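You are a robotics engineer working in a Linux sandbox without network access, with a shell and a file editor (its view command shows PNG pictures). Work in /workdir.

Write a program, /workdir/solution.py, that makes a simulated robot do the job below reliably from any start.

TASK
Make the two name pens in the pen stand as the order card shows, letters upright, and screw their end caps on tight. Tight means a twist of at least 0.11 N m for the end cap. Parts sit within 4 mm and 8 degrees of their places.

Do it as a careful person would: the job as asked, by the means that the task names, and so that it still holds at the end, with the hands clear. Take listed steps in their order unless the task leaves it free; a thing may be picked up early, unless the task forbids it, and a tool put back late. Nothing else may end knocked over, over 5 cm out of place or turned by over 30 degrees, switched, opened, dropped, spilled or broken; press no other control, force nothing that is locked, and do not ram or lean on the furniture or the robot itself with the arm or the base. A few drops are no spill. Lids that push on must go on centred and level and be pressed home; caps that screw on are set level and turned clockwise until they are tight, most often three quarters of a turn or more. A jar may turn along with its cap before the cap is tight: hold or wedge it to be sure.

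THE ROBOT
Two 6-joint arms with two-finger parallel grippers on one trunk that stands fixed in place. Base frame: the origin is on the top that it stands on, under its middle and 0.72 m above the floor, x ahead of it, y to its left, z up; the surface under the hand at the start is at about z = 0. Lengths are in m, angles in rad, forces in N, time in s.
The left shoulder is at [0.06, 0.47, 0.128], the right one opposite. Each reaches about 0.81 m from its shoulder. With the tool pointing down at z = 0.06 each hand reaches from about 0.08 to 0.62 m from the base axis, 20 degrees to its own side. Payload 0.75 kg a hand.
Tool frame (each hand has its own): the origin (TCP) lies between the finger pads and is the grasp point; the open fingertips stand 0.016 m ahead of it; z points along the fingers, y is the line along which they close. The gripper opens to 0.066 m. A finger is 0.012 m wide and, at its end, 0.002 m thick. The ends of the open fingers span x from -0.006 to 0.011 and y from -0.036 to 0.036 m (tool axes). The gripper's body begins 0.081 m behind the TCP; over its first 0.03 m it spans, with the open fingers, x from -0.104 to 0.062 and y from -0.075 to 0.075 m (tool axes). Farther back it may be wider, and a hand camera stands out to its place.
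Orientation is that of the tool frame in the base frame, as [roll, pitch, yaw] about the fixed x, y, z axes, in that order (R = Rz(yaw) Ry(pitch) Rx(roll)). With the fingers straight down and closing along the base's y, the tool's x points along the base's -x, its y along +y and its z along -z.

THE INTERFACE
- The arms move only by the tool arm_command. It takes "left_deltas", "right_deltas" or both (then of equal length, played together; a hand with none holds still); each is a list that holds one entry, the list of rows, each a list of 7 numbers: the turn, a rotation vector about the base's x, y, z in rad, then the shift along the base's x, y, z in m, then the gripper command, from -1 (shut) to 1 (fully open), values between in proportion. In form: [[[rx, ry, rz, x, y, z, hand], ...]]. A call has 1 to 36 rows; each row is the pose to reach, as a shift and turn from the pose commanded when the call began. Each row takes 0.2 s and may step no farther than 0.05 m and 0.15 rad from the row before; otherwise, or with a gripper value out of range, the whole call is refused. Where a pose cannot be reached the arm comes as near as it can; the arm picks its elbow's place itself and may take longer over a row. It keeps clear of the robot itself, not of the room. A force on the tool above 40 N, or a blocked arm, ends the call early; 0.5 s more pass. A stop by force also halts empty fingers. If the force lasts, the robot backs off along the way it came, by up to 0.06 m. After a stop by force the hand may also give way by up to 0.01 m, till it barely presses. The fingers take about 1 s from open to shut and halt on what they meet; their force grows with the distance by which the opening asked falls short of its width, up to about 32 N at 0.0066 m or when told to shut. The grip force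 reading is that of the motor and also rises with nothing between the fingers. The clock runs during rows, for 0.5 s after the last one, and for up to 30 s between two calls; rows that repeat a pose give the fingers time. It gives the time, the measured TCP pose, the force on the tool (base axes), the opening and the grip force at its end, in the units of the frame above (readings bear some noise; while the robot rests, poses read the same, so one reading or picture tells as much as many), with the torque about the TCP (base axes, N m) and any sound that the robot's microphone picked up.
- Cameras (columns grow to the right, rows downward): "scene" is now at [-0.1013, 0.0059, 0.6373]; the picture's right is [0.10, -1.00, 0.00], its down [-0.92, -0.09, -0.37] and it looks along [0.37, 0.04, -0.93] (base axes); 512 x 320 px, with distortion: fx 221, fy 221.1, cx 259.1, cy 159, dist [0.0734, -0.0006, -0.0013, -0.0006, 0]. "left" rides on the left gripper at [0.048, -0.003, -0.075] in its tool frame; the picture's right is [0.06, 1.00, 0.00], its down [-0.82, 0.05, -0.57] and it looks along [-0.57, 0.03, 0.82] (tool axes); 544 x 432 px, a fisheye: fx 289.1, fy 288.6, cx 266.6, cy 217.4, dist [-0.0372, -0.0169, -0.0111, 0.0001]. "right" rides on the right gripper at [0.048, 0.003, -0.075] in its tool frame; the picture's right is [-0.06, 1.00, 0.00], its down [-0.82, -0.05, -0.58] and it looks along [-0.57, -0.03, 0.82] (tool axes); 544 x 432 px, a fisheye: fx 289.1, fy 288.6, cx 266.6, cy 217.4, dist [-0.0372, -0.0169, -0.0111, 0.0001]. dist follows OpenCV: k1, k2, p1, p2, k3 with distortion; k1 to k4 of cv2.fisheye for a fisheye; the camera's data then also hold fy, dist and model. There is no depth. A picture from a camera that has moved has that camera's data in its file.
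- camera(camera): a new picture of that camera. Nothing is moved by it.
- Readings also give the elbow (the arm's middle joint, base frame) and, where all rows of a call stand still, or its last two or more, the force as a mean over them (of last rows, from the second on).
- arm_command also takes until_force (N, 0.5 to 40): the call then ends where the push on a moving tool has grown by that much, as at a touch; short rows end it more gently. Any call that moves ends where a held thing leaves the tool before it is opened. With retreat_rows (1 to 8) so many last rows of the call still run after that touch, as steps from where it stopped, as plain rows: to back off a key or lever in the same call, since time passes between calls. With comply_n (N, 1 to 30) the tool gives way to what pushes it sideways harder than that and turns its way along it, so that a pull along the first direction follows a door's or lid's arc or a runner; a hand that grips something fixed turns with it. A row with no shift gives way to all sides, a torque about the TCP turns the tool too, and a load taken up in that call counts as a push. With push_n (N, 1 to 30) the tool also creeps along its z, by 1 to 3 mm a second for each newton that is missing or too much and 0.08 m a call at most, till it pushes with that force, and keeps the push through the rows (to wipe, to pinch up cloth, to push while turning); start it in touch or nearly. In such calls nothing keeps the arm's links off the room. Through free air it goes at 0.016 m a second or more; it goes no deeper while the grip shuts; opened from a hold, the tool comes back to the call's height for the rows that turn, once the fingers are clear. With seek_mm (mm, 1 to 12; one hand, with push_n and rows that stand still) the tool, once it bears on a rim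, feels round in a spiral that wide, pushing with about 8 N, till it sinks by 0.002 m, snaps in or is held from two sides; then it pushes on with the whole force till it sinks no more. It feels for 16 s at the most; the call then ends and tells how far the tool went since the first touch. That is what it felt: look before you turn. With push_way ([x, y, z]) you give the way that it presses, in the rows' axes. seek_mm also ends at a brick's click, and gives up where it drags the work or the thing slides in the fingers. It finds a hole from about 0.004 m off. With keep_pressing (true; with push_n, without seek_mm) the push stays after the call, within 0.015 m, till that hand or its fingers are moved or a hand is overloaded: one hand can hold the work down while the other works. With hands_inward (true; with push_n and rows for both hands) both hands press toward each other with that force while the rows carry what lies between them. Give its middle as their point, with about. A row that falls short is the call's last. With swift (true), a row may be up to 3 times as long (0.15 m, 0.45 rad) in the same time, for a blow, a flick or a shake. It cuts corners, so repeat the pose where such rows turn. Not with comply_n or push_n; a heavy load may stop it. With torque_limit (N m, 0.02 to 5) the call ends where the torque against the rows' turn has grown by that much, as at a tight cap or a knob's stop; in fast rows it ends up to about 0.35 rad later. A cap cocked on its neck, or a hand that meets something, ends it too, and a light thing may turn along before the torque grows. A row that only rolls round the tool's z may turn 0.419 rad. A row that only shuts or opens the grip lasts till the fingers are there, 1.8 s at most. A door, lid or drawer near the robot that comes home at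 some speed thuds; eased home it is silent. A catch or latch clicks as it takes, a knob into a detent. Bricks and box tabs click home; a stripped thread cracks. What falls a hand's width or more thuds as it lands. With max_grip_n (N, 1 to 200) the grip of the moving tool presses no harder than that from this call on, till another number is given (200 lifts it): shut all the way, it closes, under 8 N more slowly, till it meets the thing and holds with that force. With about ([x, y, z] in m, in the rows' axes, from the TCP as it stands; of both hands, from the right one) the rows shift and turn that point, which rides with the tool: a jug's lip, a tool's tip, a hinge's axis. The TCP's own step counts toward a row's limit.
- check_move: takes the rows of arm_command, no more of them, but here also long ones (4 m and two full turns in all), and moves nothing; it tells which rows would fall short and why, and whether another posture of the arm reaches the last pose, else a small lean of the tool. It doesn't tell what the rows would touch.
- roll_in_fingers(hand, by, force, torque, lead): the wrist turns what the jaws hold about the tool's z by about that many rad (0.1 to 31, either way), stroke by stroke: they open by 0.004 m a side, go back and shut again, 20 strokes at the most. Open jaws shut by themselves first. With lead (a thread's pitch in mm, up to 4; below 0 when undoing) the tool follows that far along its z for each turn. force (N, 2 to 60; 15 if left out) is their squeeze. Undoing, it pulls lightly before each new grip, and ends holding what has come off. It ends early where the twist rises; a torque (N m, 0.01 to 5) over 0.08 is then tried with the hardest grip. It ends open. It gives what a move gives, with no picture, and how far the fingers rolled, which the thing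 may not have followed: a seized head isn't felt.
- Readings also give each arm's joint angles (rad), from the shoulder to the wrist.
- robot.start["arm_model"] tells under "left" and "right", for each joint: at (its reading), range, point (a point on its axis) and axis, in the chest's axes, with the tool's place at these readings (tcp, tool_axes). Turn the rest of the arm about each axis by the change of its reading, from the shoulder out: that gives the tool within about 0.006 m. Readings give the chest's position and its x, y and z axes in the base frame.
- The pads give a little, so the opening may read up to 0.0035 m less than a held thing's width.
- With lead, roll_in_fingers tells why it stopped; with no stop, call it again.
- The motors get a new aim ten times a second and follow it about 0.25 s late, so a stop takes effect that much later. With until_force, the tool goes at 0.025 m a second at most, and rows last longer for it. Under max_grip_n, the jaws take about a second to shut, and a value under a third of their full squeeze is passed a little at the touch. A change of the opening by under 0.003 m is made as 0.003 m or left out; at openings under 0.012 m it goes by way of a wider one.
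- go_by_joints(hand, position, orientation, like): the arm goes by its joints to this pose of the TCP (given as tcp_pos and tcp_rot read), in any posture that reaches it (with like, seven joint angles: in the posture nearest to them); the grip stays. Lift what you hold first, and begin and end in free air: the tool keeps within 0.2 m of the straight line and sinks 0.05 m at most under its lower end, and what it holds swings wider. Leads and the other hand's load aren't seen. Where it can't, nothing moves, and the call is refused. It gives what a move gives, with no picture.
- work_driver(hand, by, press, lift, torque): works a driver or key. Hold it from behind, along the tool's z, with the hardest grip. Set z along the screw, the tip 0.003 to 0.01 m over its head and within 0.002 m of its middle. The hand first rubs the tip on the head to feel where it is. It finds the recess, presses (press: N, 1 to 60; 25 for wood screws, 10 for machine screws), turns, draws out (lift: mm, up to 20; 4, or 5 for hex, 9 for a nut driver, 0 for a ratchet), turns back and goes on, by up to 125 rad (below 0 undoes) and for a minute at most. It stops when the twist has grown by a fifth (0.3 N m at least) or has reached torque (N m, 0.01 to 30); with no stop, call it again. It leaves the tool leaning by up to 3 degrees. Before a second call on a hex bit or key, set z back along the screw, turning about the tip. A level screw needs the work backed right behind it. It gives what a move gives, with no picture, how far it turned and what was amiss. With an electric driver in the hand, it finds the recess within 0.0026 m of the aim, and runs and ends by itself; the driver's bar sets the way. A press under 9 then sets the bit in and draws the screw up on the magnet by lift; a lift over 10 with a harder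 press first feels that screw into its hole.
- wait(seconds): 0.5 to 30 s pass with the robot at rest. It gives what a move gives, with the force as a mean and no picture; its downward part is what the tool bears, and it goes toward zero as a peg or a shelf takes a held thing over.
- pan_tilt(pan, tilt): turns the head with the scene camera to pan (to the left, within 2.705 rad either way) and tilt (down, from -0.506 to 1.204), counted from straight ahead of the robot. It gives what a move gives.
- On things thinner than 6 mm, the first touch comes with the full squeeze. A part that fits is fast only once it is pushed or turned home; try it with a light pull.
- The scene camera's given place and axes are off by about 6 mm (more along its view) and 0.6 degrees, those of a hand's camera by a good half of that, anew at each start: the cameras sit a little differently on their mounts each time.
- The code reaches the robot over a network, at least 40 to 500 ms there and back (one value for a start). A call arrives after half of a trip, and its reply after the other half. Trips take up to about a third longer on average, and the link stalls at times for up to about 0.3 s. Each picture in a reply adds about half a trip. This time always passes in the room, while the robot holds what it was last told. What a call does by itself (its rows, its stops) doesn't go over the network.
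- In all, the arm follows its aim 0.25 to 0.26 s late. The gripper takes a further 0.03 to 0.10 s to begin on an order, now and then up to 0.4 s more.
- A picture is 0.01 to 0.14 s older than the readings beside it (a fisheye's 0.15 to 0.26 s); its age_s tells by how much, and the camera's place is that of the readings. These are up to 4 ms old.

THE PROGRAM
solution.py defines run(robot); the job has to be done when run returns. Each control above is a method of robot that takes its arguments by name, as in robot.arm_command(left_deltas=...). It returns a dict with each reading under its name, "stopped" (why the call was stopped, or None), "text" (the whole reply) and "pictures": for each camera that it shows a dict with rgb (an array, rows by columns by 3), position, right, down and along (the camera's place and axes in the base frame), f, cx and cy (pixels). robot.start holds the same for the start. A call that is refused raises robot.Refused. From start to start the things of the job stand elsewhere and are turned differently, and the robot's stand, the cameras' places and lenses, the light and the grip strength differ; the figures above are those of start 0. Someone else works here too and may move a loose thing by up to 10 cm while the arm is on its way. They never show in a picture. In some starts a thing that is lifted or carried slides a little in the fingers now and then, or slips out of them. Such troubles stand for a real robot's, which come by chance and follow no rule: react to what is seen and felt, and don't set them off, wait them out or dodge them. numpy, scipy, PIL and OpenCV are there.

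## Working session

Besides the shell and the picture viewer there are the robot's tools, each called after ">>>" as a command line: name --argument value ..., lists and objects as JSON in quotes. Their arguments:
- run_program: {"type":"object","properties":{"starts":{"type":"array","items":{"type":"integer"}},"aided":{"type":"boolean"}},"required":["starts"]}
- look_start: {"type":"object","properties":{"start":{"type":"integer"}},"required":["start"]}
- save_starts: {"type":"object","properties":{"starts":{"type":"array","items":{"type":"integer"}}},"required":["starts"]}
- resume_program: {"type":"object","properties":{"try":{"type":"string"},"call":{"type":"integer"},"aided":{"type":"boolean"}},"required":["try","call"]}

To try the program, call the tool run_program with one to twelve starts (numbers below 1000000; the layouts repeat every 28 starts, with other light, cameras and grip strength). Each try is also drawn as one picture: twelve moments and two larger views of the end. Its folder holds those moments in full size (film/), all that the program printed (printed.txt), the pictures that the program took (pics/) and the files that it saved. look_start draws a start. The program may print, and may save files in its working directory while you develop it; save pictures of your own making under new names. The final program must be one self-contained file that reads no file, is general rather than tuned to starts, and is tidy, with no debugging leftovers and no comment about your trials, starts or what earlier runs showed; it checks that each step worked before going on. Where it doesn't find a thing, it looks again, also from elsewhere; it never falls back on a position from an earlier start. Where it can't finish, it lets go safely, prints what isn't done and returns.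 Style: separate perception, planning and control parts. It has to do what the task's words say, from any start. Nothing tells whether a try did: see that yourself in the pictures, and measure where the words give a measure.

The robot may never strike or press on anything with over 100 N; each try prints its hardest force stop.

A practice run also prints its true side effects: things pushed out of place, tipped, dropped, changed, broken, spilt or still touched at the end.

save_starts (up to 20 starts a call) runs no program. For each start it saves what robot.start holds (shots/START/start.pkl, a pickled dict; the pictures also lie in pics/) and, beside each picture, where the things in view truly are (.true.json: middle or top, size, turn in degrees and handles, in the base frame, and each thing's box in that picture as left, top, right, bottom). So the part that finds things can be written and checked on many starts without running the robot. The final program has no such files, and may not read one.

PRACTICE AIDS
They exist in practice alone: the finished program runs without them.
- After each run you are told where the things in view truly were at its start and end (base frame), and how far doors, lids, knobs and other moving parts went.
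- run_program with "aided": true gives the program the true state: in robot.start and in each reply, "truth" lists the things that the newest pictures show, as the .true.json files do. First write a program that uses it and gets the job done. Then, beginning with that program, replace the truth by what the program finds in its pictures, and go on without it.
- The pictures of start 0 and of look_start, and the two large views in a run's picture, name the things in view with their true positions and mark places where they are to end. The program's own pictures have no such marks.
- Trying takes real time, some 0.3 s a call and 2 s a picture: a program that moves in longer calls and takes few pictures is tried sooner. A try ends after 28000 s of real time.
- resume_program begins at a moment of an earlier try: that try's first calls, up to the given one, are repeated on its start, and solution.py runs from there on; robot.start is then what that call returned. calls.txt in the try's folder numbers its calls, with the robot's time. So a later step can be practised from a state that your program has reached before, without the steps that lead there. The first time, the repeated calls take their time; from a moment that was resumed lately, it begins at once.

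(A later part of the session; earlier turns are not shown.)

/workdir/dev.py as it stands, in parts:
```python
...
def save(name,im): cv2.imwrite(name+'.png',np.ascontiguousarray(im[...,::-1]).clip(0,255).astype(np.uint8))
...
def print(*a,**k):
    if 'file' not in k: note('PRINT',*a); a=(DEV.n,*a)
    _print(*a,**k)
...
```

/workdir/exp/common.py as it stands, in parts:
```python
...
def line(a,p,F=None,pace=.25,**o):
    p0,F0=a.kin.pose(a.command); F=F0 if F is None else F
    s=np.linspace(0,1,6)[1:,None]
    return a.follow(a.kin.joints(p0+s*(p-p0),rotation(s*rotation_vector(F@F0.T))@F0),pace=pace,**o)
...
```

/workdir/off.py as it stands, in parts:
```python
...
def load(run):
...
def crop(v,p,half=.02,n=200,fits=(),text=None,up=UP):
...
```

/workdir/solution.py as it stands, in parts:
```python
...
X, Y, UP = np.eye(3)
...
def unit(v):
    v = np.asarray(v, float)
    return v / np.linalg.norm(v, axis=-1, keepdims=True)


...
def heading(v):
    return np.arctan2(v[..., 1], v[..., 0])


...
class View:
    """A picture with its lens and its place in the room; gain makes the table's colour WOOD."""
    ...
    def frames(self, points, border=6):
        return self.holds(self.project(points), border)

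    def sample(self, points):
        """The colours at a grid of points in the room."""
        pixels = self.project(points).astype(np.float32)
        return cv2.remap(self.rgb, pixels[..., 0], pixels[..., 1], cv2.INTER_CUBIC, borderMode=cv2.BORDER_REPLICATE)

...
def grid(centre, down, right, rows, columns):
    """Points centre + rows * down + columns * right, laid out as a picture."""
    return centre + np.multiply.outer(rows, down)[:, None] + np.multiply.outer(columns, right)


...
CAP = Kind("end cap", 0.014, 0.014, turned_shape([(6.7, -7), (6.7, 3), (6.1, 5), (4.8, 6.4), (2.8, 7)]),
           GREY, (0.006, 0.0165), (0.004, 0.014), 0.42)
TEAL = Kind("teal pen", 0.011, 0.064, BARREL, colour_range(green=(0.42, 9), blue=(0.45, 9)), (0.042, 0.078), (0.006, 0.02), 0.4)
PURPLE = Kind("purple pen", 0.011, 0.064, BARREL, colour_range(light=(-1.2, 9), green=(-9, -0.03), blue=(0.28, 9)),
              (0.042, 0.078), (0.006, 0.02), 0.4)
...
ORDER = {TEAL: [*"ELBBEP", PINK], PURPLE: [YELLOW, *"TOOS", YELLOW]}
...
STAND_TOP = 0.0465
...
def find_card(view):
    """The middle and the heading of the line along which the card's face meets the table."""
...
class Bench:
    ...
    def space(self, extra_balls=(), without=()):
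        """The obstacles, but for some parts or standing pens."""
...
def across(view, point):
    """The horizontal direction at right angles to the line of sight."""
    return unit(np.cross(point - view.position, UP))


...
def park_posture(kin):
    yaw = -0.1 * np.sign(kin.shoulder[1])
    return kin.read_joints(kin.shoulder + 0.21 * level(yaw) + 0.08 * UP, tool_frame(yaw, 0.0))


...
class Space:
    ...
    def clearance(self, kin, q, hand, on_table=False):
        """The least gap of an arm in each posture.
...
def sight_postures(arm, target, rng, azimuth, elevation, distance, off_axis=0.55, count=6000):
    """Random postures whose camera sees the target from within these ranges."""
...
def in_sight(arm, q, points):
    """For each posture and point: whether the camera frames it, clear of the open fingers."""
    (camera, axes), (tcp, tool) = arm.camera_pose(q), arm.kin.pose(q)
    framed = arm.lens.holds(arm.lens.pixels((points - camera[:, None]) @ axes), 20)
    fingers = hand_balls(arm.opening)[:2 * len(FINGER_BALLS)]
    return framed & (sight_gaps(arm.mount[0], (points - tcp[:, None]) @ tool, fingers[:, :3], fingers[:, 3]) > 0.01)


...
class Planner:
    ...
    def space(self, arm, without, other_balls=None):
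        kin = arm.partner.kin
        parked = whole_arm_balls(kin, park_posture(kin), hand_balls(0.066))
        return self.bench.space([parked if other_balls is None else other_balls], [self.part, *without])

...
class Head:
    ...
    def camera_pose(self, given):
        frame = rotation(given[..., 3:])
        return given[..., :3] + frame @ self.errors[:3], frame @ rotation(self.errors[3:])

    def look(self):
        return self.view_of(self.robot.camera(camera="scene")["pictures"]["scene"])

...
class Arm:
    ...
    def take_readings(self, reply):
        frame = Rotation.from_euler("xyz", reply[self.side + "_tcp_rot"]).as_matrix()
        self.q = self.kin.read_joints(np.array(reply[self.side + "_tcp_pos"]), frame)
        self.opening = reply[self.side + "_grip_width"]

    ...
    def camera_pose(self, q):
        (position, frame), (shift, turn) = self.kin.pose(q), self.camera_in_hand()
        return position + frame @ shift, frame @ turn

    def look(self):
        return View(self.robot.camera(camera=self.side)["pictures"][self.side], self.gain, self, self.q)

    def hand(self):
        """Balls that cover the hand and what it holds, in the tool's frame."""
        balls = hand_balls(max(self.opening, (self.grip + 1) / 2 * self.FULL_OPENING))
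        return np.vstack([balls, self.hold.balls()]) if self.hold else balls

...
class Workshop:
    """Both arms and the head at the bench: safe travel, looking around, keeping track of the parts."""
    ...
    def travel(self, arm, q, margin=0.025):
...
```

View /workdir/runs/070_start119/film.png

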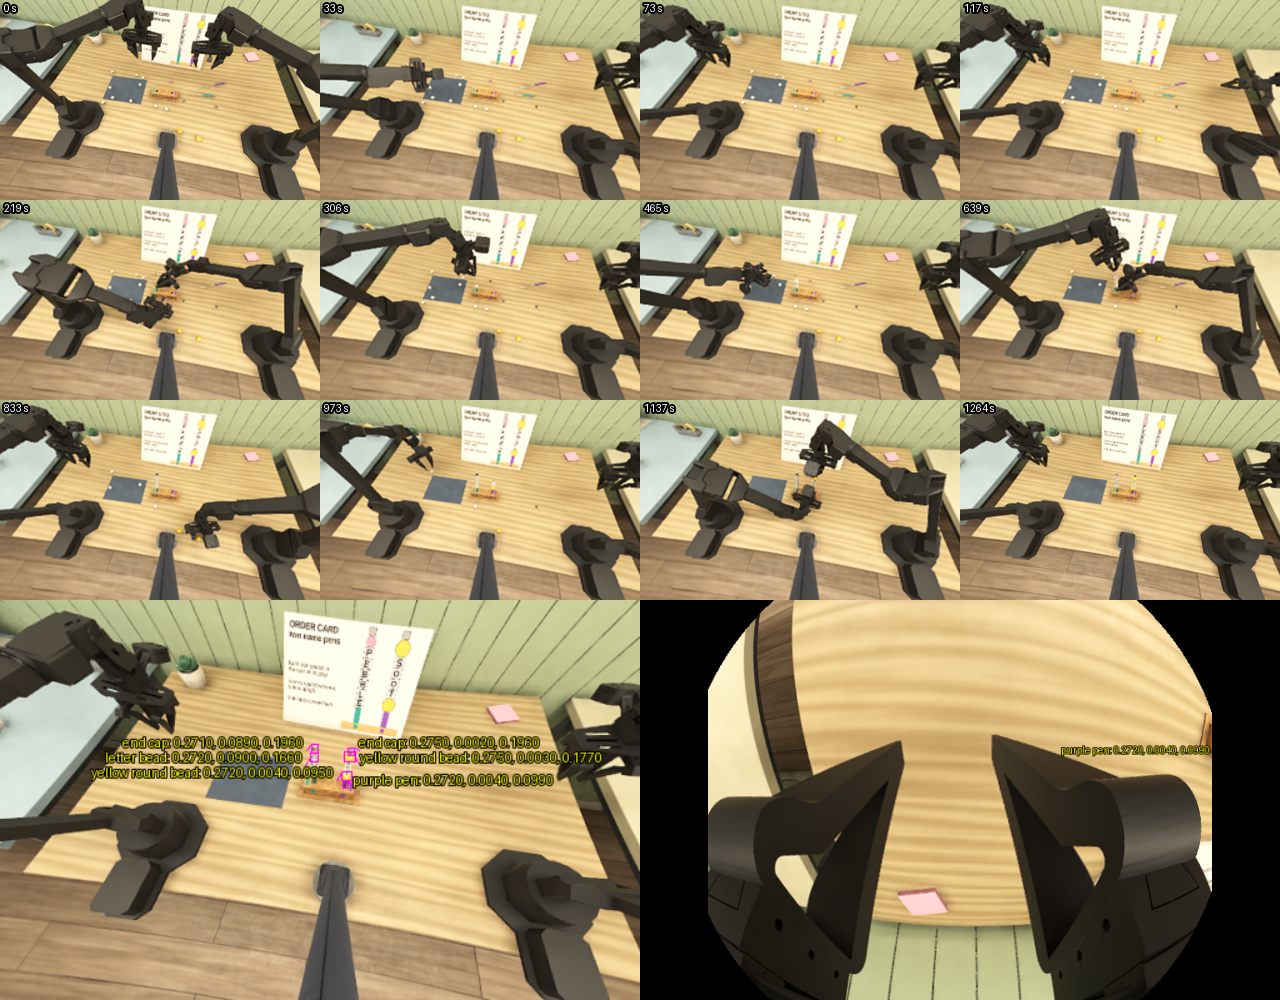

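```bash
cd /workdir && ls runs/070_start119/pics | wc -l; ls runs/070_start119/pics | tail -14; tail -n 70 runs/070_start119/calls.txt | cut -c1-170; f=$(ls runs/070_start119/pics/*.json | tail -1); cat $f
```

```text
432
890_right.json
890_right.png
898_right.json
898_right.png
904_right.json
904_right.png
910_right.json
910_right.png
916_right.json
916_right.png
923_right.json
923_right.png
925_right.json
925_right.png
814 1165.7 s camera
815 1167.1 s arm_command
816 1169.6 s arm_command
817 1170.8 s arm_command
818 1171.9 s arm_command
819 1174.3 s arm_command
820 1174.5 s camera
821 1175.9 s arm_command
822 1177.2 s arm_command
823 1178.5 s arm_command
824 1178.6 s camera
825 1180.0 s arm_command
826 1182.6 s arm_command
827 1183.9 s arm_command
828 1184.9 s arm_command
829 1187.4 s arm_command
830 1187.5 s camera
831 1189.0 s arm_command
832 1190.2 s arm_command
833 1191.5 s arm_command
834 1192.7 s arm_command
835 1194.0 s arm_command
836 1194.1 s camera
837 1195.8 s arm_command
838 1197.0 s arm_command
839 1199.5 s arm_command
840 1200.7 s arm_command
841 1202.0 s arm_command
842 1204.4 s arm_command
843 1204.6 s camera
844 1206.0 s arm_command
845 1207.3 s arm_command
846 1208.5 s arm_command
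847 1209.8 s arm_command
848 1211.0 s arm_command
849 1211.2 s camera
850 1212.6 s arm_command
851 1215.2 s arm_command
852 1216.4 s arm_command
853 1217.7 s arm_command
854 1220.1 s arm_command
855 1220.3 s camera
856 1221.7 s arm_command
857 1223.0 s arm_command
858 1224.2 s arm_command
859 1225.5 s arm_command
860 1226.7 s arm_command
861 1226.9 s camera
862 1228.4 s arm_command
863 1231.5 s arm_command
864 1232.3 s go_by_joints
865 1233.6 s arm_command
866 1234.8 s arm_command
867 1237.3 s arm_command
868 1237.4 s camera
869 1238.9 s arm_command
870 1239.0 s camera
871 1240.5 s arm_command
872 1241.7 s arm_command
873 1242.5 s go_by_joints
874 1243.8 s arm_command
875 1245.0 s arm_command
876 1246.5 s arm_command
877 1251.6 s arm_command
878 1252.4 s go_by_joints
879 1253.7 s arm_command
880 1254.5 s go_by_joints
881 1256.0 s arm_command
882 1262.8 s arm_command
883 1263.7 s go_by_joints
{"position": [0.3316, -0.0159, 0.2763], "right": [-0.2778, -0.9604, -0.0192], "down": [-0.6865, 0.1846, 0.7034], "along": [-0.672, 0.2086, -0.7106], "f": 289.1, "cx": 266.6, "cy": 217.4, "fy": 288.6, "dist": [-0.0372, -0.0169, -0.0111, 0.0001], "model": "fisheye", "age_s": 0.195}
```

```bash
cd /workdir && python3 - <<'EOF'
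from PIL import Image, ImageDraw
import glob
ds=sorted(glob.glob('runs/070_*'))
W,H=640,150
out=Image.new('RGB',(2*W,6*H))
for i,d in enumerate(ds):
    im=Image.open(d+'/film.png').convert('RGB').crop((0,690,640,840))
    ImageDraw.Draw(im).text((4,2),d[-8:],fill=(255,0,0))
    out.paste(im,((i%2)*W,(i//2)*H))
out.save('v/ends070.png')
EOF
```

```text
(no output)
```

View /workdir/v/ends070.png

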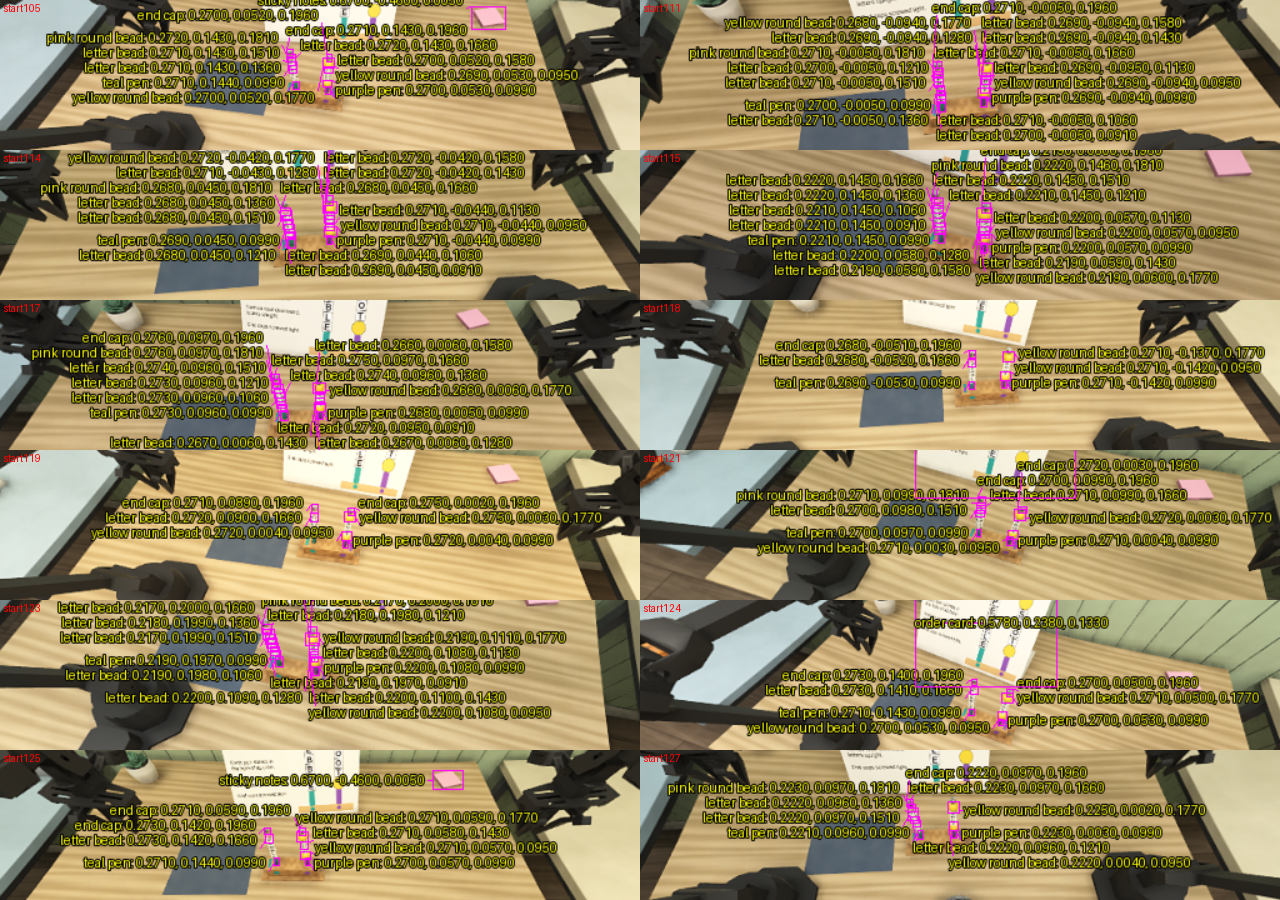

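```bash
cd /workdir && cat > t_ends.py <<'EOF'
import sys,glob,json,re,numpy as np,cv2
from PIL import Image, ImageDraw
import solution as S
PENS={105:((.271,.144),(.27,.053)),111:((.27,-.005),(.269,-.094)),114:((.269,.045),(.271,-.044)),115:((.221,.145),(.22,.057)),
117:((.273,.096),(.268,.005)),118:((.269,-.053),(.271,-.142)),119:((.271,.092),(.272,.004)),121:((.27,.097),(.271,.004)),
123:((.219,.197),(.22,.108)),124:((.271,.143),(.27,.053)),125:((.271,.144),(.27,.057)),127:((.221,.096),(.223,.003))}
def strips(start,xy,k):
    d=f'runs/070_start{start}/pics'
    fs=sorted(glob.glob(d+'/*.json'),key=lambda f:int(f.split('/')[-1].split('_')[0]))
    fs=[f for f in fs if 'scene' not in f and 'true' not in f]
    mid=np.array([*xy,0.14]); c=[]
    for i,f in enumerate(fs):
        j=json.load(open(f)); j['rgb']=np.zeros((432,544,3),np.uint8)
        v=S.View(j); line=v.position-mid; dist=np.linalg.norm(line); el=np.arcsin(line[2]/dist)
        pts=mid+np.outer([-0.05,0,0.045],S.UP)
        if v.frames(pts,4).all() and dist<0.3: c.append((i,f,el,dist))
    return c,len(fs)
if __name__=='__main__':
    for s in (119,):
        for xy in PENS[s]:
            c,n=strips(s,xy,3); print(s,xy,n)
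            print([(i,f.split('/')[-1][:-5],round(el,2),round(d,2)) for i,f,el,d in c if el<0.95])
EOF
python3 t_ends.py | sed 's/np.float64//g'
```

```text
119 (0.271, 0.092) 214
[(2, '012_left', (0.23), (0.25)), (13, '054_left', (0.03), (0.28)), (16, '068_right', (0.17), (0.13)), (30, '128_right', (-0.24), (0.1)), (32, '131_right', (-0.39), (0.11)), (34, '144_right', (-0.48), (0.11)), (78, '331_left', (0.12), (0.3)), (112, '465_right', (-0.68), (0.12)), (113, '467_right', (-0.69), (0.12)), (133, '586_right', (-0.08), (0.18)), (135, '589_right', (-0.18), (0.18)), (137, '595_right', (-0.23), (0.18)), (143, '623_right', (0.78), (0.21)), (144, '625_right', (0.72), (0.22)), (145, '627_right', (0.71), (0.21)), (146, '635_right', (0.63), (0.23)), (147, '637_right', (0.6), (0.24)), (153, '658_left', (0.85), (0.2)), (154, '660_left', (0.84), (0.17)), (156, '679_left', (0.85), (0.2)), (162, '699_left', (0.85), (0.2)), (163, '701_left', (0.85), (0.17)), (165, '714_left', (0.86), (0.2)), (171, '735_left', (0.85), (0.2)), (172, '737_left', (0.84), (0.17)), (174, '748_left', (0.84), (0.2)), (179, '768_right', (0.7), (0.22)), (180, '770_right', (0.71), (0.23)), (181, '772_right', (0.63), (0.21)), (182, '781_right', (0.57), (0.25)), (183, '783_right', (0.58), (0.25)), (188, '798_right', (0.66), (0.22)), (189, '800_right', (0.67), (0.22)), (190, '802_right', (0.59), (0.21)), (191, '812_right', (0.63), (0.21)), (192, '814_right', (0.66), (0.21)), (200, '857_right', (0.87), (0.19)), (201, '860_right', (0.87), (0.19)), (202, '866_right', (0.86), (0.19)), (203, '868_right', (0.87), (0.18)), (204, '874_right', (0.85), (0.19)), (205, '878_right', (0.86), (0.18)), (206, '884_right', (0.86), (0.19)), (207, '890_right', (0.87), (0.19)), (208, '898_right', (0.85), (0.19)), (209, '904_right', (0.85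), (0.18)), (210, '910_right', (0.83), (0.19)), (211, '916_right', (0.84), (0.18)), (212, '923_right', (0.83), (0.19)), (213, '925_right', (0.83), (0.18))]
119 (0.272, 0.004) 214
[(0, '000_left', (0.9), (0.24)), (1, '000_right', (0.91), (0.21)), (18, '076_right', (0.32), (0.22)), (40, '172_left', (0.72), (0.23)), (41, '174_left', (0.72), (0.23)), (42, '176_left', (0.68), (0.22)), (43, '186_left', (0.72), (0.22)), (44, '188_left', (0.71), (0.22)), (49, '206_left', (0.73), (0.23)), (50, '209_left', (0.71), (0.23)), (51, '211_left', (0.67), (0.21)), (52, '229_left', (0.72), (0.22)), (53, '231_left', (0.71), (0.22)), (58, '249_left', (0.72), (0.23)), (59, '251_left', (0.71), (0.22)), (60, '253_left', (0.67), (0.22)), (61, '269_left', (0.72), (0.22)), (62, '271_left', (0.71), (0.22)), (72, '309_left', (0.72), (0.23)), (73, '311_left', (0.71), (0.23)), (74, '313_left', (0.67), (0.22)), (75, '322_left', (0.72), (0.22)), (76, '324_left', (0.71), (0.22)), (77, '327_left', (-0.12), (0.29)), (85, '357_left', (0.72), (0.22)), (86, '359_left', (0.71), (0.22)), (87, '361_left', (0.67), (0.22)), (88, '372_left', (0.71), (0.22)), (89, '374_left', (0.7), (0.22)), (94, '390_left', (0.72), (0.23)), (95, '392_left', (0.71), (0.23)), (96, '394_left', (0.68), (0.22)), (97, '402_left', (0.71), (0.22)), (98, '404_left', (0.71), (0.22)), (103, '421_left', (0.72), (0.22)), (104, '423_left', (0.77), (0.22)), (105, '425_left', (0.71), (0.21)), (106, '439_left', (0.73), (0.22)), (107, '441_left', (0.77), (0.21)), (114, '473_left', (0.94), (0.22)), (133, '586_right', (-0.14), (0.1)), (135, '589_right', (-0.31), (0.1)), (137, '595_right', (-0.39), (0.11)), (146, '635_right', (0.89), (0.18)), (147, '637_right', (0.88), (0.18)), (157, '683_left', (-0.12), (0.27)), (160, '692_left', (-0.12), (0.27)), (182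, '781_right', (0.83), (0.18)), (183, '783_right', (0.84), (0.18)), (190, '802_right', (0.92), (0.15))]
```

```bash
cd /workdir && cat > t_ends2.py <<'EOF'
import sys,json,numpy as np,cv2
from PIL import Image, ImageDraw
import solution as S
from t_ends import PENS,strips
def strip(f,xy,W=100,H=400):
    j=json.load(open(f)); j['rgb']=np.array(Image.open(f[:-5]+'.png').convert('RGB'))
    v=S.View(j); mid=np.array([*xy,0.14]); right=-S.across(v,mid)*-1
    right=S.unit(np.cross(mid-v.position,S.UP))
    g=S.grid(mid,-S.UP,right,np.linspace(-0.08,0.08,H),np.linspace(-0.024,0.024,W))
    im=v.sample(g); im=np.clip(im*(235/max(np.percentile(im,98),1)),0,255)
    return Image.fromarray(im.astype(np.uint8))
starts=[int(a) for a in sys.argv[2:]]
out=Image.new('RGB',(1290,410*((len(starts)+2)//3)),'white')
for n,s in enumerate(starts):
    for p,xy in enumerate(PENS[s]):
        c,_=strips(s,xy,3)
        low=[e for e in c if e[2]<0.05 and e[3]<0.2]
        near=[e for e in low if e[3]<0.135]
        a=(near or low)[-1]; b=[e for e in c if e[2]<0.95][-1]
        for k,e in enumerate((a,b)):
            im=strip(e[1],xy); ImageDraw.Draw(im).text((2,2),f"{s} {e[1].split('/')[-1][:5]}",fill=(255,0,0))
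            out.paste(im,((n%3)*430+(2*p+k)*102,(n//3)*410))
out.save(sys.argv[1])
EOF
python3 t_ends2.py v/e1.png 105 111 114 115 117 118 && python3 t_ends2.py v/e2.png 119 121 123 124 125 127
```

```text
(no output)
```

View /workdir/v/e1.png

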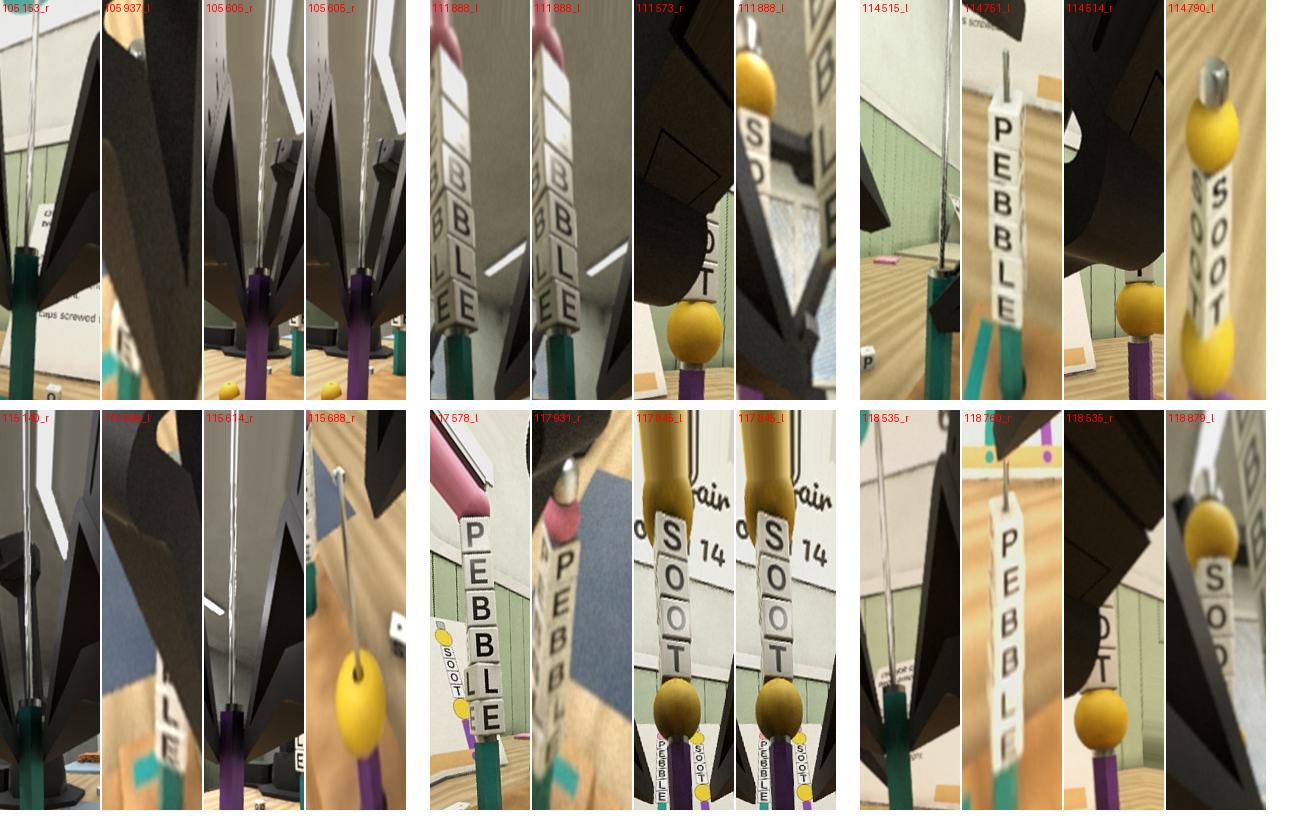

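View /workdir/v/e2.png

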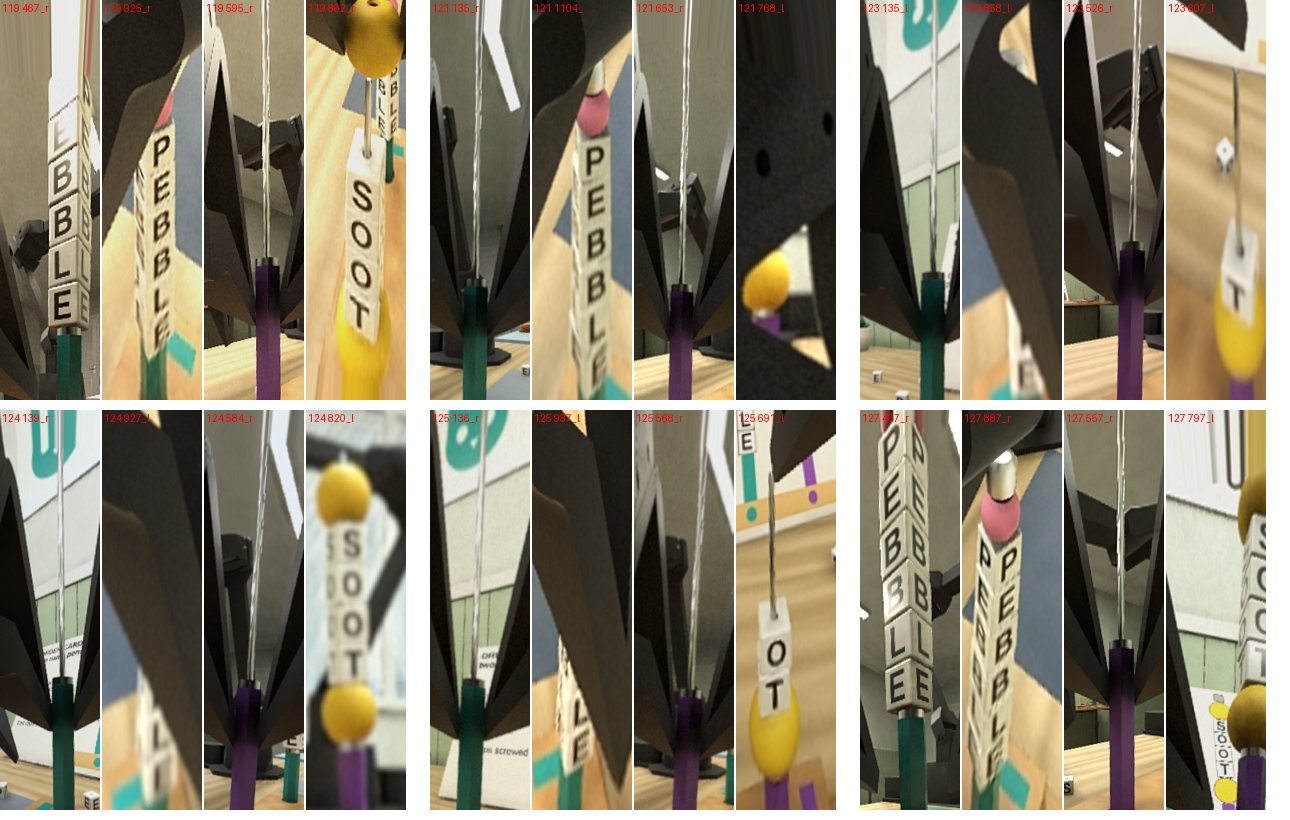

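```bash
cd /workdir && cat mk.sh; ls; ls shots | head -40 | tr '\n' ' '; cat dev_*.py 2>/dev/null | head -120
```

```text
#!/bin/bash
# usage: mk.sh ['python line']  -> solution.py (development build)
(cat src/*.py dev.py; echo "$1") > solution.py; python3 -m py_compile solution.py; python3 -m pyflakes solution.py 2>/dev/null | grep -i undefined
E2.pkl
T2.pkl
__pycache__
base0.py
cal0.py
dev.py
ed.py
errors.pkl
exp
exp0.py
exp1.py
faces.pkl
faces2.pkl
final.sh
geo0.py
lib.py
log.txt
margin0.pkl
margin1.pkl
mk.sh
mont.py
off.py
old
pics
rep.sh
runs
self.pkl
shots
sight.pkl
solution.py
src
start0
t.py
t_33.py
t_58.py
t_77.py
t_77b.py
t_92.py
t_cal.py
t_cap.py
t_cap2.py
t_card.py
t_col.py
t_deep.py
t_dips.py
t_empty.py
t_ends.py
t_ends2.py
t_fin.py
t_fix.py
t_flip.py
t_font.py
t_gather.py
t_hole.py
t_job.py
t_lag.py
t_let.py
t_let2.py
t_map.py
t_map2.py
t_margin.py
t_margin2.py
t_mean.py
t_mean2.py
t_mod.py
t_moved.py
t_near.py
t_near2.py
t_near3.py
t_neg.py
t_neg2.py
t_plain.py
t_plan.py
t_probe.py
t_room.py
t_same.py
t_self.py
t_sight.py
t_spots.py
t_stack.py
t_stand.py
t_tip.py
t_tipped.py
t_tone.py
t_top.py
t_top2.py
t_up.py
t_v.py
unused.py
up.pkl
v
x_probe.py
x_tipover.txt
x_tw.py
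0 1 10 11 12 13 14 15 16 17 18 19 2 20 21 22 23 24 25 26 27 3 4 5 6 7 8 9 
```

```bash
cd /workdir && cat dev.py; for d in runs/070_*; do echo $d $(tail -1 $d/calls.txt); done
```

```text
# ---- development helpers
import pickle, os, sys, time, traceback, copy
np.set_printoptions(precision=1, suppress=True, linewidth=200)
def short(r):
    return ' | '.join(l for l in r['text'].split('\n') if not l.startswith(('left_','right_','chest','head','t:')) and 'joints allow' not in l)
class DEV: n=0; t=0; shop=None; pics=0; log=None; truth=None
def note(*a):
    if DEV.log is None: DEV.log=open('log.txt','w',buffering=1)
    print(DEV.n,*[x.round(3).tolist() if isinstance(x,np.ndarray) and a[0]=='plan' else x for x in a],file=DEV.log)
class Spy:
    def __init__(s,robot): s.r=robot; s.start=robot.start; s.Refused=robot.Refused
    def __getattr__(s,name):
        def f(**k):
            r=getattr(s.r,name)(**k); DEV.n+=1; DEV.t=r.get('t',DEV.t)
            if r.get('stopped') or 'sound' in r['text'].lower(): note('STOP' if r.get('stopped') else 'SOUND',short(r)[:230])
            if 'torque_limit' in k: note('torque',np.array(r[[x for x in k if x.endswith('deltas')][0].split('_')[0]+'_torque'])*100)
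            if name=='camera':
                fr=sys._getframe(2); os.makedirs('looks',exist_ok=True); p=dict(r['pictures'][k['camera']]); p['rgb']=cv2.imencode('.png',np.asarray(p['rgb']))[1]
                pickle.dump(dict(camera=k['camera'],picture=p,tag=fr.f_code.co_name,state=state_of(DEV.shop),truth=r.get('truth')),open('looks/%04d_%s_%s.pkl'%(DEV.n,fr.f_code.co_name,k['camera']),'wb'))
            return r
        return f
KN={k.name:k for k in KINDS}
def state_of(w):
    b=w.bench; nm=lambda i:i if isinstance(i,str) else i.name
    return copy.deepcopy(dict(n=DEV.n,head=w.head.errors,card=b.card,holes=b.holes and {k.name:v for k,v in b.holes.items()},stacks={k.name:[nm(i) for i in v] for k,v in b.stacks.items()},
      order=[k.name for k in b.order],finished=[k.name for k in b.finished],parts=[(p.kind.name,p.position,p.frame,p.letters) for p in b.parts],
      arms=[dict(errors=a.kin.errors,q=a.q,opening=a.opening,command=a.command,grip=a.grip,hold=a.hold and {**vars(a.hold),'kind':a.hold.kind.name,'origin':None}) for a in w.arms]))
def restore(w,s):
    b=w.bench; w.head.errors=s['head']; b.card=s['card']; b.holes=s['holes'] and {KN[k]:v for k,v in s['holes'].items()}; b.stacks={KN[k]:[KN.get(i,i) for i in v] for k,v in s['stacks'].items()}
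    b.order=[KN[k] for k in s.get('order',[k.name for k in PENS])]; b.finished=[KN[k] for k in s.get('finished',[])]
    b.parts=[Part(KN[k],*r) for k,*r in s['parts']]
    for a,d in zip(w.arms,s['arms']):
        a.kin.set_errors(d['errors']); a.q,a.opening,a.command,a.grip=d['q'],d['opening'],d['command'],d['grip']; a.hold=d['hold'] and Hold(KN[d['hold']['kind']],d['hold']['point'],d['hold']['turn'])
def save(name,im): cv2.imwrite(name+'.png',np.ascontiguousarray(im[...,::-1]).clip(0,255).astype(np.uint8))
RESUME=None; LIMIT=99
_Workshop,_advance,_run,_make_room=Workshop,advance,run,make_room
class Enough(BaseException): pass
def mark(shop,*a):
    pickle.dump(state_of(shop),open('state_%d.pkl'%DEV.n,'wb')); note('=====',*a,'t %.0f'%DEV.t)
def advance(shop,pen):
    global LIMIT
    mark(shop,pen.name,name_of((missing(shop.bench,pen)+['tighten'])[0]))
    LIMIT-=1
    if LIMIT<0: raise Enough
    return _advance(shop,pen)
def make_room(shop):
    if shop.bench.stacks: return
    mark(shop,'room',shop.bench.order[0].name,len(shop.bench.parts)); _make_room(shop)
_print=print
def print(*a,**k):
    if 'file' not in k: note('PRINT',*a); a=(DEV.n,*a)
    _print(*a,**k)
def run(robot):
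    global Workshop
    spy=Spy(robot); t=time.time()
    if RESUME: spy.start=pickle.load(open('/workdir/runs/%s/start.pkl'%RESUME[0],'rb'))
    pickle.dump(spy.start,open('start.pkl','wb')); w=DEV.shop=_Workshop(spy); Workshop=lambda r:w
    if RESUME:
        restore(w,pickle.load(open('/workdir/runs/%s/state_%d.pkl'%RESUME,'rb'))); DEV.n=RESUME[1]; w.survey=lambda:None
        if w.bench.stacks: globals()['choose_order']=lambda arms,b:b.order
    try: _run(spy)
    except Enough: pass
    except Exception: note(traceback.format_exc()); print("\n".join(l for l in traceback.format_exc().split("\n") if "~~" not in l and "^^" not in l)[-500:])
    print('calls',DEV.n,'t',DEV.t,'real %.0f'%(time.time()-t))
_step=Arm.step
def step_spy(self,step):
    q=self.q.copy(); _step(self,step)
    if DEV.steps is None: DEV.steps=open('steps.txt','w',buffering=1)
    print(DEV.n,self.side[0],sys._getframe(1).f_code.co_name,'q',' '.join('%.2f'%x for x in q),'ask',' '.join('%5.1f'%x for x in step*1e3),'got',' '.join('%5.1f'%x for x in (self.q-q)*1e3),file=DEV.steps)
DEV.steps=None; Arm.step=step_spy
_play=Arm.play; DEV.plays=None
def play_spy(self,commands,**o):
    q=self.q.copy(); c=self.known_command().copy(); _play(self,commands,**o)
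    if DEV.plays is None: DEV.plays=open('plays.pkl','wb',buffering=0)
    pickle.dump((DEV.n,self.side,sys._getframe(2).f_code.co_name,q,c,np.array(commands),self.q.copy(),self.hold is not None),DEV.plays)
Arm.play=play_spy
runs/070_start105 898 1286.2 s go_by_joints
runs/070_start111 940 1416.0 s go_by_joints
runs/070_start114 874 1354.1 s go_by_joints
runs/070_start115 946 1559.5 s go_by_joints
runs/070_start117 891 1266.8 s go_by_joints
runs/070_start118 911 1411.1 s go_by_joints
runs/070_start119 883 1263.7 s go_by_joints
runs/070_start121 1056 1676.2 s go_by_joints
runs/070_start123 819 1111.8 s go_by_joints
runs/070_start124 879 1571.0 s go_by_joints
runs/070_start125 892 1483.1 s go_by_joints
runs/070_start127 846 1315.6 s go_by_joints
```

>>> save_starts --starts '[105,111,114,115,117,118,119,121,123,124,125,127]'

```text
shots/105: start.pkl, pics/000_scene.true.json, pics/000_right.true.json, pics/000_left.true.json
shots/111: start.pkl, pics/000_scene.true.json, pics/000_right.true.json, pics/000_left.true.json
shots/114: start.pkl, pics/000_scene.true.json, pics/000_right.true.json, pics/000_left.true.json
shots/115: start.pkl, pics/000_scene.true.json, pics/000_right.true.json, pics/000_left.true.json
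shots/117: start.pkl, pics/000_scene.true.json, pics/000_right.true.json, pics/000_left.true.json
shots/118: start.pkl, pics/000_scene.true.json, pics/000_right.true.json, pics/000_left.true.json
shots/119: start.pkl, pics/000_scene.true.json, pics/000_right.true.json, pics/000_left.true.json
shots/121: start.pkl, pics/000_scene.true.json, pics/000_right.true.json, pics/000_left.true.json
shots/123: start.pkl, pics/000_scene.true.json, pics/000_right.true.json, pics/000_left.true.json
shots/124: start.pkl, pics/000_scene.true.json, pics/000_right.true.json, pics/000_left.true.json
shots/125: start.pkl, pics/000_scene.true.json, pics/000_right.true.json, pics/000_left.true.json
shots/127: start.pkl, pics/000_scene.true.json, pics/000_right.true.json, pics/000_left.true.json
```

```bash
cd /workdir && cat > x_inspect.txt <<'EOF'


# ---- temporary: photograph the finished pens
import pickle
ENDS={1286.2:105,1416.0:111,1354.1:114,1559.5:115,1266.8:117,1411.1:118,1263.7:119,1676.2:121,1111.8:123,1571.0:124,1483.1:125,1315.6:127}
WHERE={105:((.271,.144),(.27,.053)),111:((.27,-.005),(.269,-.094)),114:((.269,.045),(.271,-.044)),115:((.221,.145),(.22,.057)),
117:((.273,.096),(.268,.005)),118:((.269,-.053),(.271,-.142)),119:((.271,.092),(.272,.004)),121:((.27,.097),(.271,.004)),
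123:((.219,.197),(.22,.108)),124:((.271,.143),(.27,.053)),125:((.271,.144),(.27,.057)),127:((.221,.096),(.223,.003))}
class Proxy:
    def __init__(s,r,start): s.r=r; s.start=start
    def __getattr__(s,n): return getattr(s.r,n)
def setup(robot,n):
    shop=Workshop(Proxy(robot,pickle.load(open(f'/workdir/shots/{n}/start.pkl','rb'))))
    b=shop.bench; b.card=find_card(shop.first_view)
    b.holes={p:np.array([*xy,STAND_TOP]) for p,xy in zip(PENS,WHERE[n])}; b.stacks={p:ORDER[p]+[CAP] for p in PENS}
    return shop
def choose(shop):
    b=shop.bench; mid=(b.holes[TEAL]+b.holes[PURPLE])/2*[1,1,0]+0.135*UP; best=[]
    pts=np.array([b.holes[p]*[1,1,0]+z*UP for p in PENS for z in (0.07,0.11,0.16,0.21)])
    for arm in shop.arms:
        arm.grip=1.0; arm.opening=0.066
        q=np.vstack([sight_postures(arm,mid,shop.rng,a+np.array([-1.0,1.0]),(0.0,0.6),(0.15,0.28),count=30000) for a in (np.pi,0)])
        q=q[in_sight(arm,q,pts).all(1)]
        if len(q): q=q[shop.space(arm).clearance(arm.kin,q,arm.hand())>0.035]
        for x in q:
            l=arm.camera_pose(x)[0]-mid; best.append((np.linalg.norm(l)+0.3*abs(l[2])+0.05*abs(np.sin(heading(l))),arm,x))
    return sorted(best,key=lambda e:e[0])
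def run(robot):
    n=ENDS[min(ENDS,key=lambda t:abs(t-robot.start['t']))]
    shop=setup(robot,n)
    for arm in shop.arms: arm.take_readings(robot.start)
    for _,arm,q in choose(shop)[:5]:
        try: shop.travel(arm,q,0.04)
        except Trouble as t: print(t); continue
        v=arm.look(); b=shop.bench; mid=(b.holes[TEAL]+b.holes[PURPLE])/2*[1,1,0]+0.13*UP
        im=v.sample(grid(mid,-UP,unit(np.cross(mid-v.position,UP)),np.linspace(-0.105,0.105,420),np.linspace(-0.08,0.08,320)))
        cv2.imwrite(f'pens_{n}.png',np.ascontiguousarray(im[...,::-1]).clip(0,255).astype(np.uint8)); print('photographed',n); break
EOF
cat old/final_070.py x_inspect.txt > solution.py && python3 - <<'EOF'
import solution as S, numpy as np
for n in S.WHERE:
    shop=S.setup(None,n)
    for a in shop.arms: a.q=S.park_posture(a.kin)
    c=S.choose(shop); print(n,len(c),c and (round(c[0][0],3),c[0][1].side,c[0][1].camera_pose(c[0][2])[0].round(2)))
EOF
```

```text
105 1527 (np.float64(0.19), 'right', array([0.11, 0.09, 0.2 ]))
111 1809 (np.float64(0.19), 'right', array([ 0.11, -0.06,  0.2 ]))
114 1846 (np.float64(0.19), 'right', array([ 0.11, -0.01,  0.2 ]))
115 1250 (np.float64(0.19), 'right', array([0.06, 0.09, 0.2 ]))
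117 1733 (np.float64(0.19), 'right', array([0.11, 0.04, 0.2 ]))
118 1526 (np.float64(0.185), 'right', array([ 0.09, -0.1 ,  0.14]))
119 1786 (np.float64(0.188), 'left', array([0.12, 0.09, 0.17]))
121 1727 (np.float64(0.19), 'right', array([0.11, 0.04, 0.2 ]))
123 1216 (np.float64(0.183), 'left', array([0.05, 0.15, 0.16]))
124 1601 (np.float64(0.19), 'right', array([0.11, 0.09, 0.2 ]))
125 1639 (np.float64(0.188), 'left', array([0.12, 0.15, 0.17]))
127 1094 (np.float64(0.19), 'right', array([0.07, 0.04, 0.2 ]))
```

>>> resume_program --try "070_start105" --call 898

```text
start 105: the program ran to its end; ended at 1295 s after 4 calls; force stops 0; side effects: none; picture: runs/072_start105/film.png
truly, at the start (base frame, m): teal pen middle [0.313, -0.149, 0.006], turned -177.0 degrees; letter bead middle [0.344, 0.085, 0.008], turned -12.0 degrees; letter bead middle [0.339, 0.135, 0.008], turned -92.0 degrees; letter bead middle [0.378, 0.402, 0.008], turned 113.0 degrees; letter bead middle [0.103, 0.045, 0.008], turned -78.0 degrees; letter bead middle [0.192, 0.398, 0.008], turned -11.0 degrees; letter bead middle [0.328, 0.312, 0.008], turned 7.0 degrees; pink round bead middle [0.262, 0.231, 0.007], turned 175.0 degrees; purple pen middle [0.407, -0.11, 0.006], turned -179.0 degrees; yellow round bead middle [0.116, -0.257, 0.011], turned -86.0 degrees; letter bead middle [0.296, 0.404, 0.008], turned 131.0 degrees; letter bead middle [0.312, 0.543, 0.008], turned -15.0 degrees; letter bead middle [0.402, 0.174, 0.008], turned 93.0 degrees; letter bead middle [0.18, 0.275, 0.008], turned 88.0 degrees; yellow round bead middle [0.185, 0.153, 0.011], turned -32.0 degrees; end cap middle [0.207, -0.08, 0.007], turned -120.0 degrees
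truly, at the end (base frame, m): teal pen middle [0.271, 0.144, 0.099], turned 171.0 degrees; letter bead middle [0.271, 0.144, 0.091], turned 142.0 degrees; letter bead middle [0.271, 0.144, 0.106], turned 81.0 degrees; letter bead middle [0.271, 0.144, 0.121], turned -12.0 degrees; letter bead middle [0.271, 0.143, 0.136], turned 80.0 degrees; letter bead middle [0.271, 0.143, 0.151], turned 82.0 degrees; letter bead middle [0.272, 0.143, 0.166], turned -98.0 degrees; pink round bead middle [0.272, 0.143, 0.181], turned -86.0 degrees; purple pen middle [0.27, 0.053, 0.099], turned -119.0 degrees; yellow round bead middle [0.269, 0.053, 0.095], turned 148.0 degrees; letter bead middle [0.27, 0.053, 0.113], turned -122.0 degrees; letter bead middle [0.27, 0.052, 0.128], turned 59.0 degrees; letter bead middle [0.27, 0.053, 0.143], turned 59.0 degrees; letter bead middle [0.27, 0.052, 0.158], turned -121.0 degrees; yellow round bead middle [0.27, 0.052, 0.177], turned -50.0 degrees; end cap middle [0.271, 0.143, 0.196], turned -166.0 degrees
photographed 105
```

View /workdir/runs/072_start105/pens_105.png

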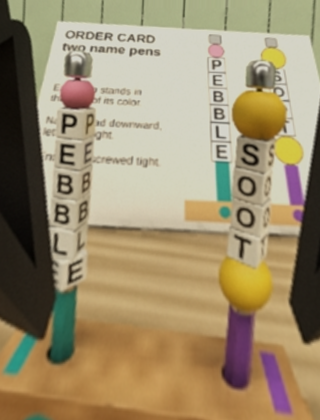

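>>> resume_program --try "070_start111" --call 940

```text
start 111: the program ran to its end; ended at 1424 s after 4 calls; force stops 0; side effects: none; picture: runs/073_start111/film.png
truly, at the start (base frame, m): teal pen middle [0.268, -0.303, 0.006], turned 169.0 degrees; letter bead middle [0.434, 0.036, 0.008], turned 152.0 degrees; letter bead middle [0.344, -0.012, 0.008], turned -20.0 degrees; letter bead middle [0.037, 0.26, 0.008], turned -51.0 degrees; letter bead middle [0.442, 0.274, 0.008], turned -38.0 degrees; letter bead middle [0.319, 0.177, 0.008], turned -19.0 degrees; letter bead middle [0.178, -0.051, 0.008], turned 147.0 degrees; pink round bead middle [0.323, -0.125, 0.007], turned -98.0 degrees; purple pen middle [0.354, -0.281, 0.006], turned -167.0 degrees; yellow round bead middle [0.416, -0.216, 0.011], turned -96.0 degrees; letter bead middle [0.127, 0.178, 0.008], turned 34.0 degrees; letter bead middle [0.315, 0.078, 0.008], turned 55.0 degrees; letter bead middle [0.367, 0.353, 0.008], turned 37.0 degrees; letter bead middle [0.199, 0.001, 0.008], turned -54.0 degrees; yellow round bead middle [0.21, -0.229, 0.011], turned 176.0 degrees; end cap middle [0.131, -0.359, 0.007], turned 30.0 degrees
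truly, at the end (base frame, m): teal pen middle [0.27, -0.005, 0.099], turned 162.0 degrees; letter bead middle [0.271, -0.005, 0.151], turned 90.0 degrees; letter bead middle [0.271, -0.005, 0.106], turned -179.0 degrees; letter bead middle [0.27, -0.005, 0.121], turned 91.0 degrees; letter bead middle [0.271, -0.005, 0.136], turned -90.0 degrees; letter bead middle [0.27, -0.005, 0.091], turned -174.0 degrees; letter bead middle [0.271, -0.005, 0.166], turned 91.0 degrees; pink round bead middle [0.271, -0.005, 0.181], turned 73.0 degrees; purple pen middle [0.269, -0.094, 0.099], turned 110.0 degrees; yellow round bead middle [0.269, -0.094, 0.095], turned -9.0 degrees; letter bead middle [0.269, -0.095, 0.113], turned -93.0 degrees; letter bead middle [0.269, -0.094, 0.143], turned 91.0 degrees; letter bead middle [0.269, -0.094, 0.128], turned 91.0 degrees; letter bead middle [0.269, -0.094, 0.158], turned 1.0 degrees; yellow round bead middle [0.268, -0.094, 0.177], turned 31.0 degrees; end cap middle [0.271, -0.005, 0.196], turned 147.0 degrees
photographed 111
```

>>> resume_program --try "070_start114" --call 874

```text
start 114: the program ran to its end; ended at 1362 s after 4 calls; force stops 0; side effects: none; picture: runs/074_start114/film.png
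truly, at the start (base frame, m): teal pen middle [0.302, -0.265, 0.006], turned 180.0 degrees; letter bead middle [0.365, 0.041, 0.008], turned 6.0 degrees; letter bead middle [0.287, 0.193, 0.008], turned -123.0 degrees; letter bead middle [0.274, 0.147, 0.008], turned -139.0 degrees; letter bead middle [0.163, 0.142, 0.008], turned 24.0 degrees; letter bead middle [0.362, 0.081, 0.008], turned 112.0 degrees; letter bead middle [0.38, -0.049, 0.008], turned -133.0 degrees; pink round bead middle [0.123, -0.031, 0.007], turned 83.0 degrees; purple pen middle [0.376, -0.255, 0.006], turned -179.0 degrees; yellow round bead middle [0.435, 0.027, 0.011], turned 15.0 degrees; letter bead middle [0.336, 0.289, 0.008], turned 173.0 degrees; letter bead middle [0.108, 0.288, 0.008], turned -69.0 degrees; letter bead middle [0.405, 0.157, 0.008], turned 41.0 degrees; letter bead middle [0.275, -0.134, 0.008], turned -150.0 degrees; yellow round bead middle [0.448, -0.118, 0.011], turned 35.0 degrees; end cap middle [0.105, -0.269, 0.007], turned 154.0 degrees
truly, at the end (base frame, m): teal pen middle [0.269, 0.045, 0.099], turned 146.0 degrees; letter bead middle [0.268, 0.045, 0.151], turned 71.0 degrees; letter bead middle [0.269, 0.044, 0.106], turned -113.0 degrees; letter bead middle [0.268, 0.045, 0.136], turned -114.0 degrees; letter bead middle [0.268, 0.045, 0.121], turned -111.0 degrees; letter bead middle [0.269, 0.045, 0.091], turned 67.0 degrees; letter bead middle [0.268, 0.045, 0.166], turned -27.0 degrees; pink round bead middle [0.268, 0.045, 0.181], turned 152.0 degrees; purple pen middle [0.271, -0.044, 0.099], turned 97.0 degrees; yellow round bead middle [0.271, -0.044, 0.095], turned -69.0 degrees; letter bead middle [0.271, -0.044, 0.113], turned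 -36.0 degrees; letter bead middle [0.272, -0.042, 0.143], turned 146.0 degrees; letter bead middle [0.271, -0.043, 0.128], turned -126.0 degrees; letter bead middle [0.272, -0.042, 0.158], turned 144.0 degrees; yellow round bead middle [0.272, -0.042, 0.177], turned 136.0 degrees; end cap middle [0.272, -0.041, 0.196], turned -126.0 degrees
photographed 114
```

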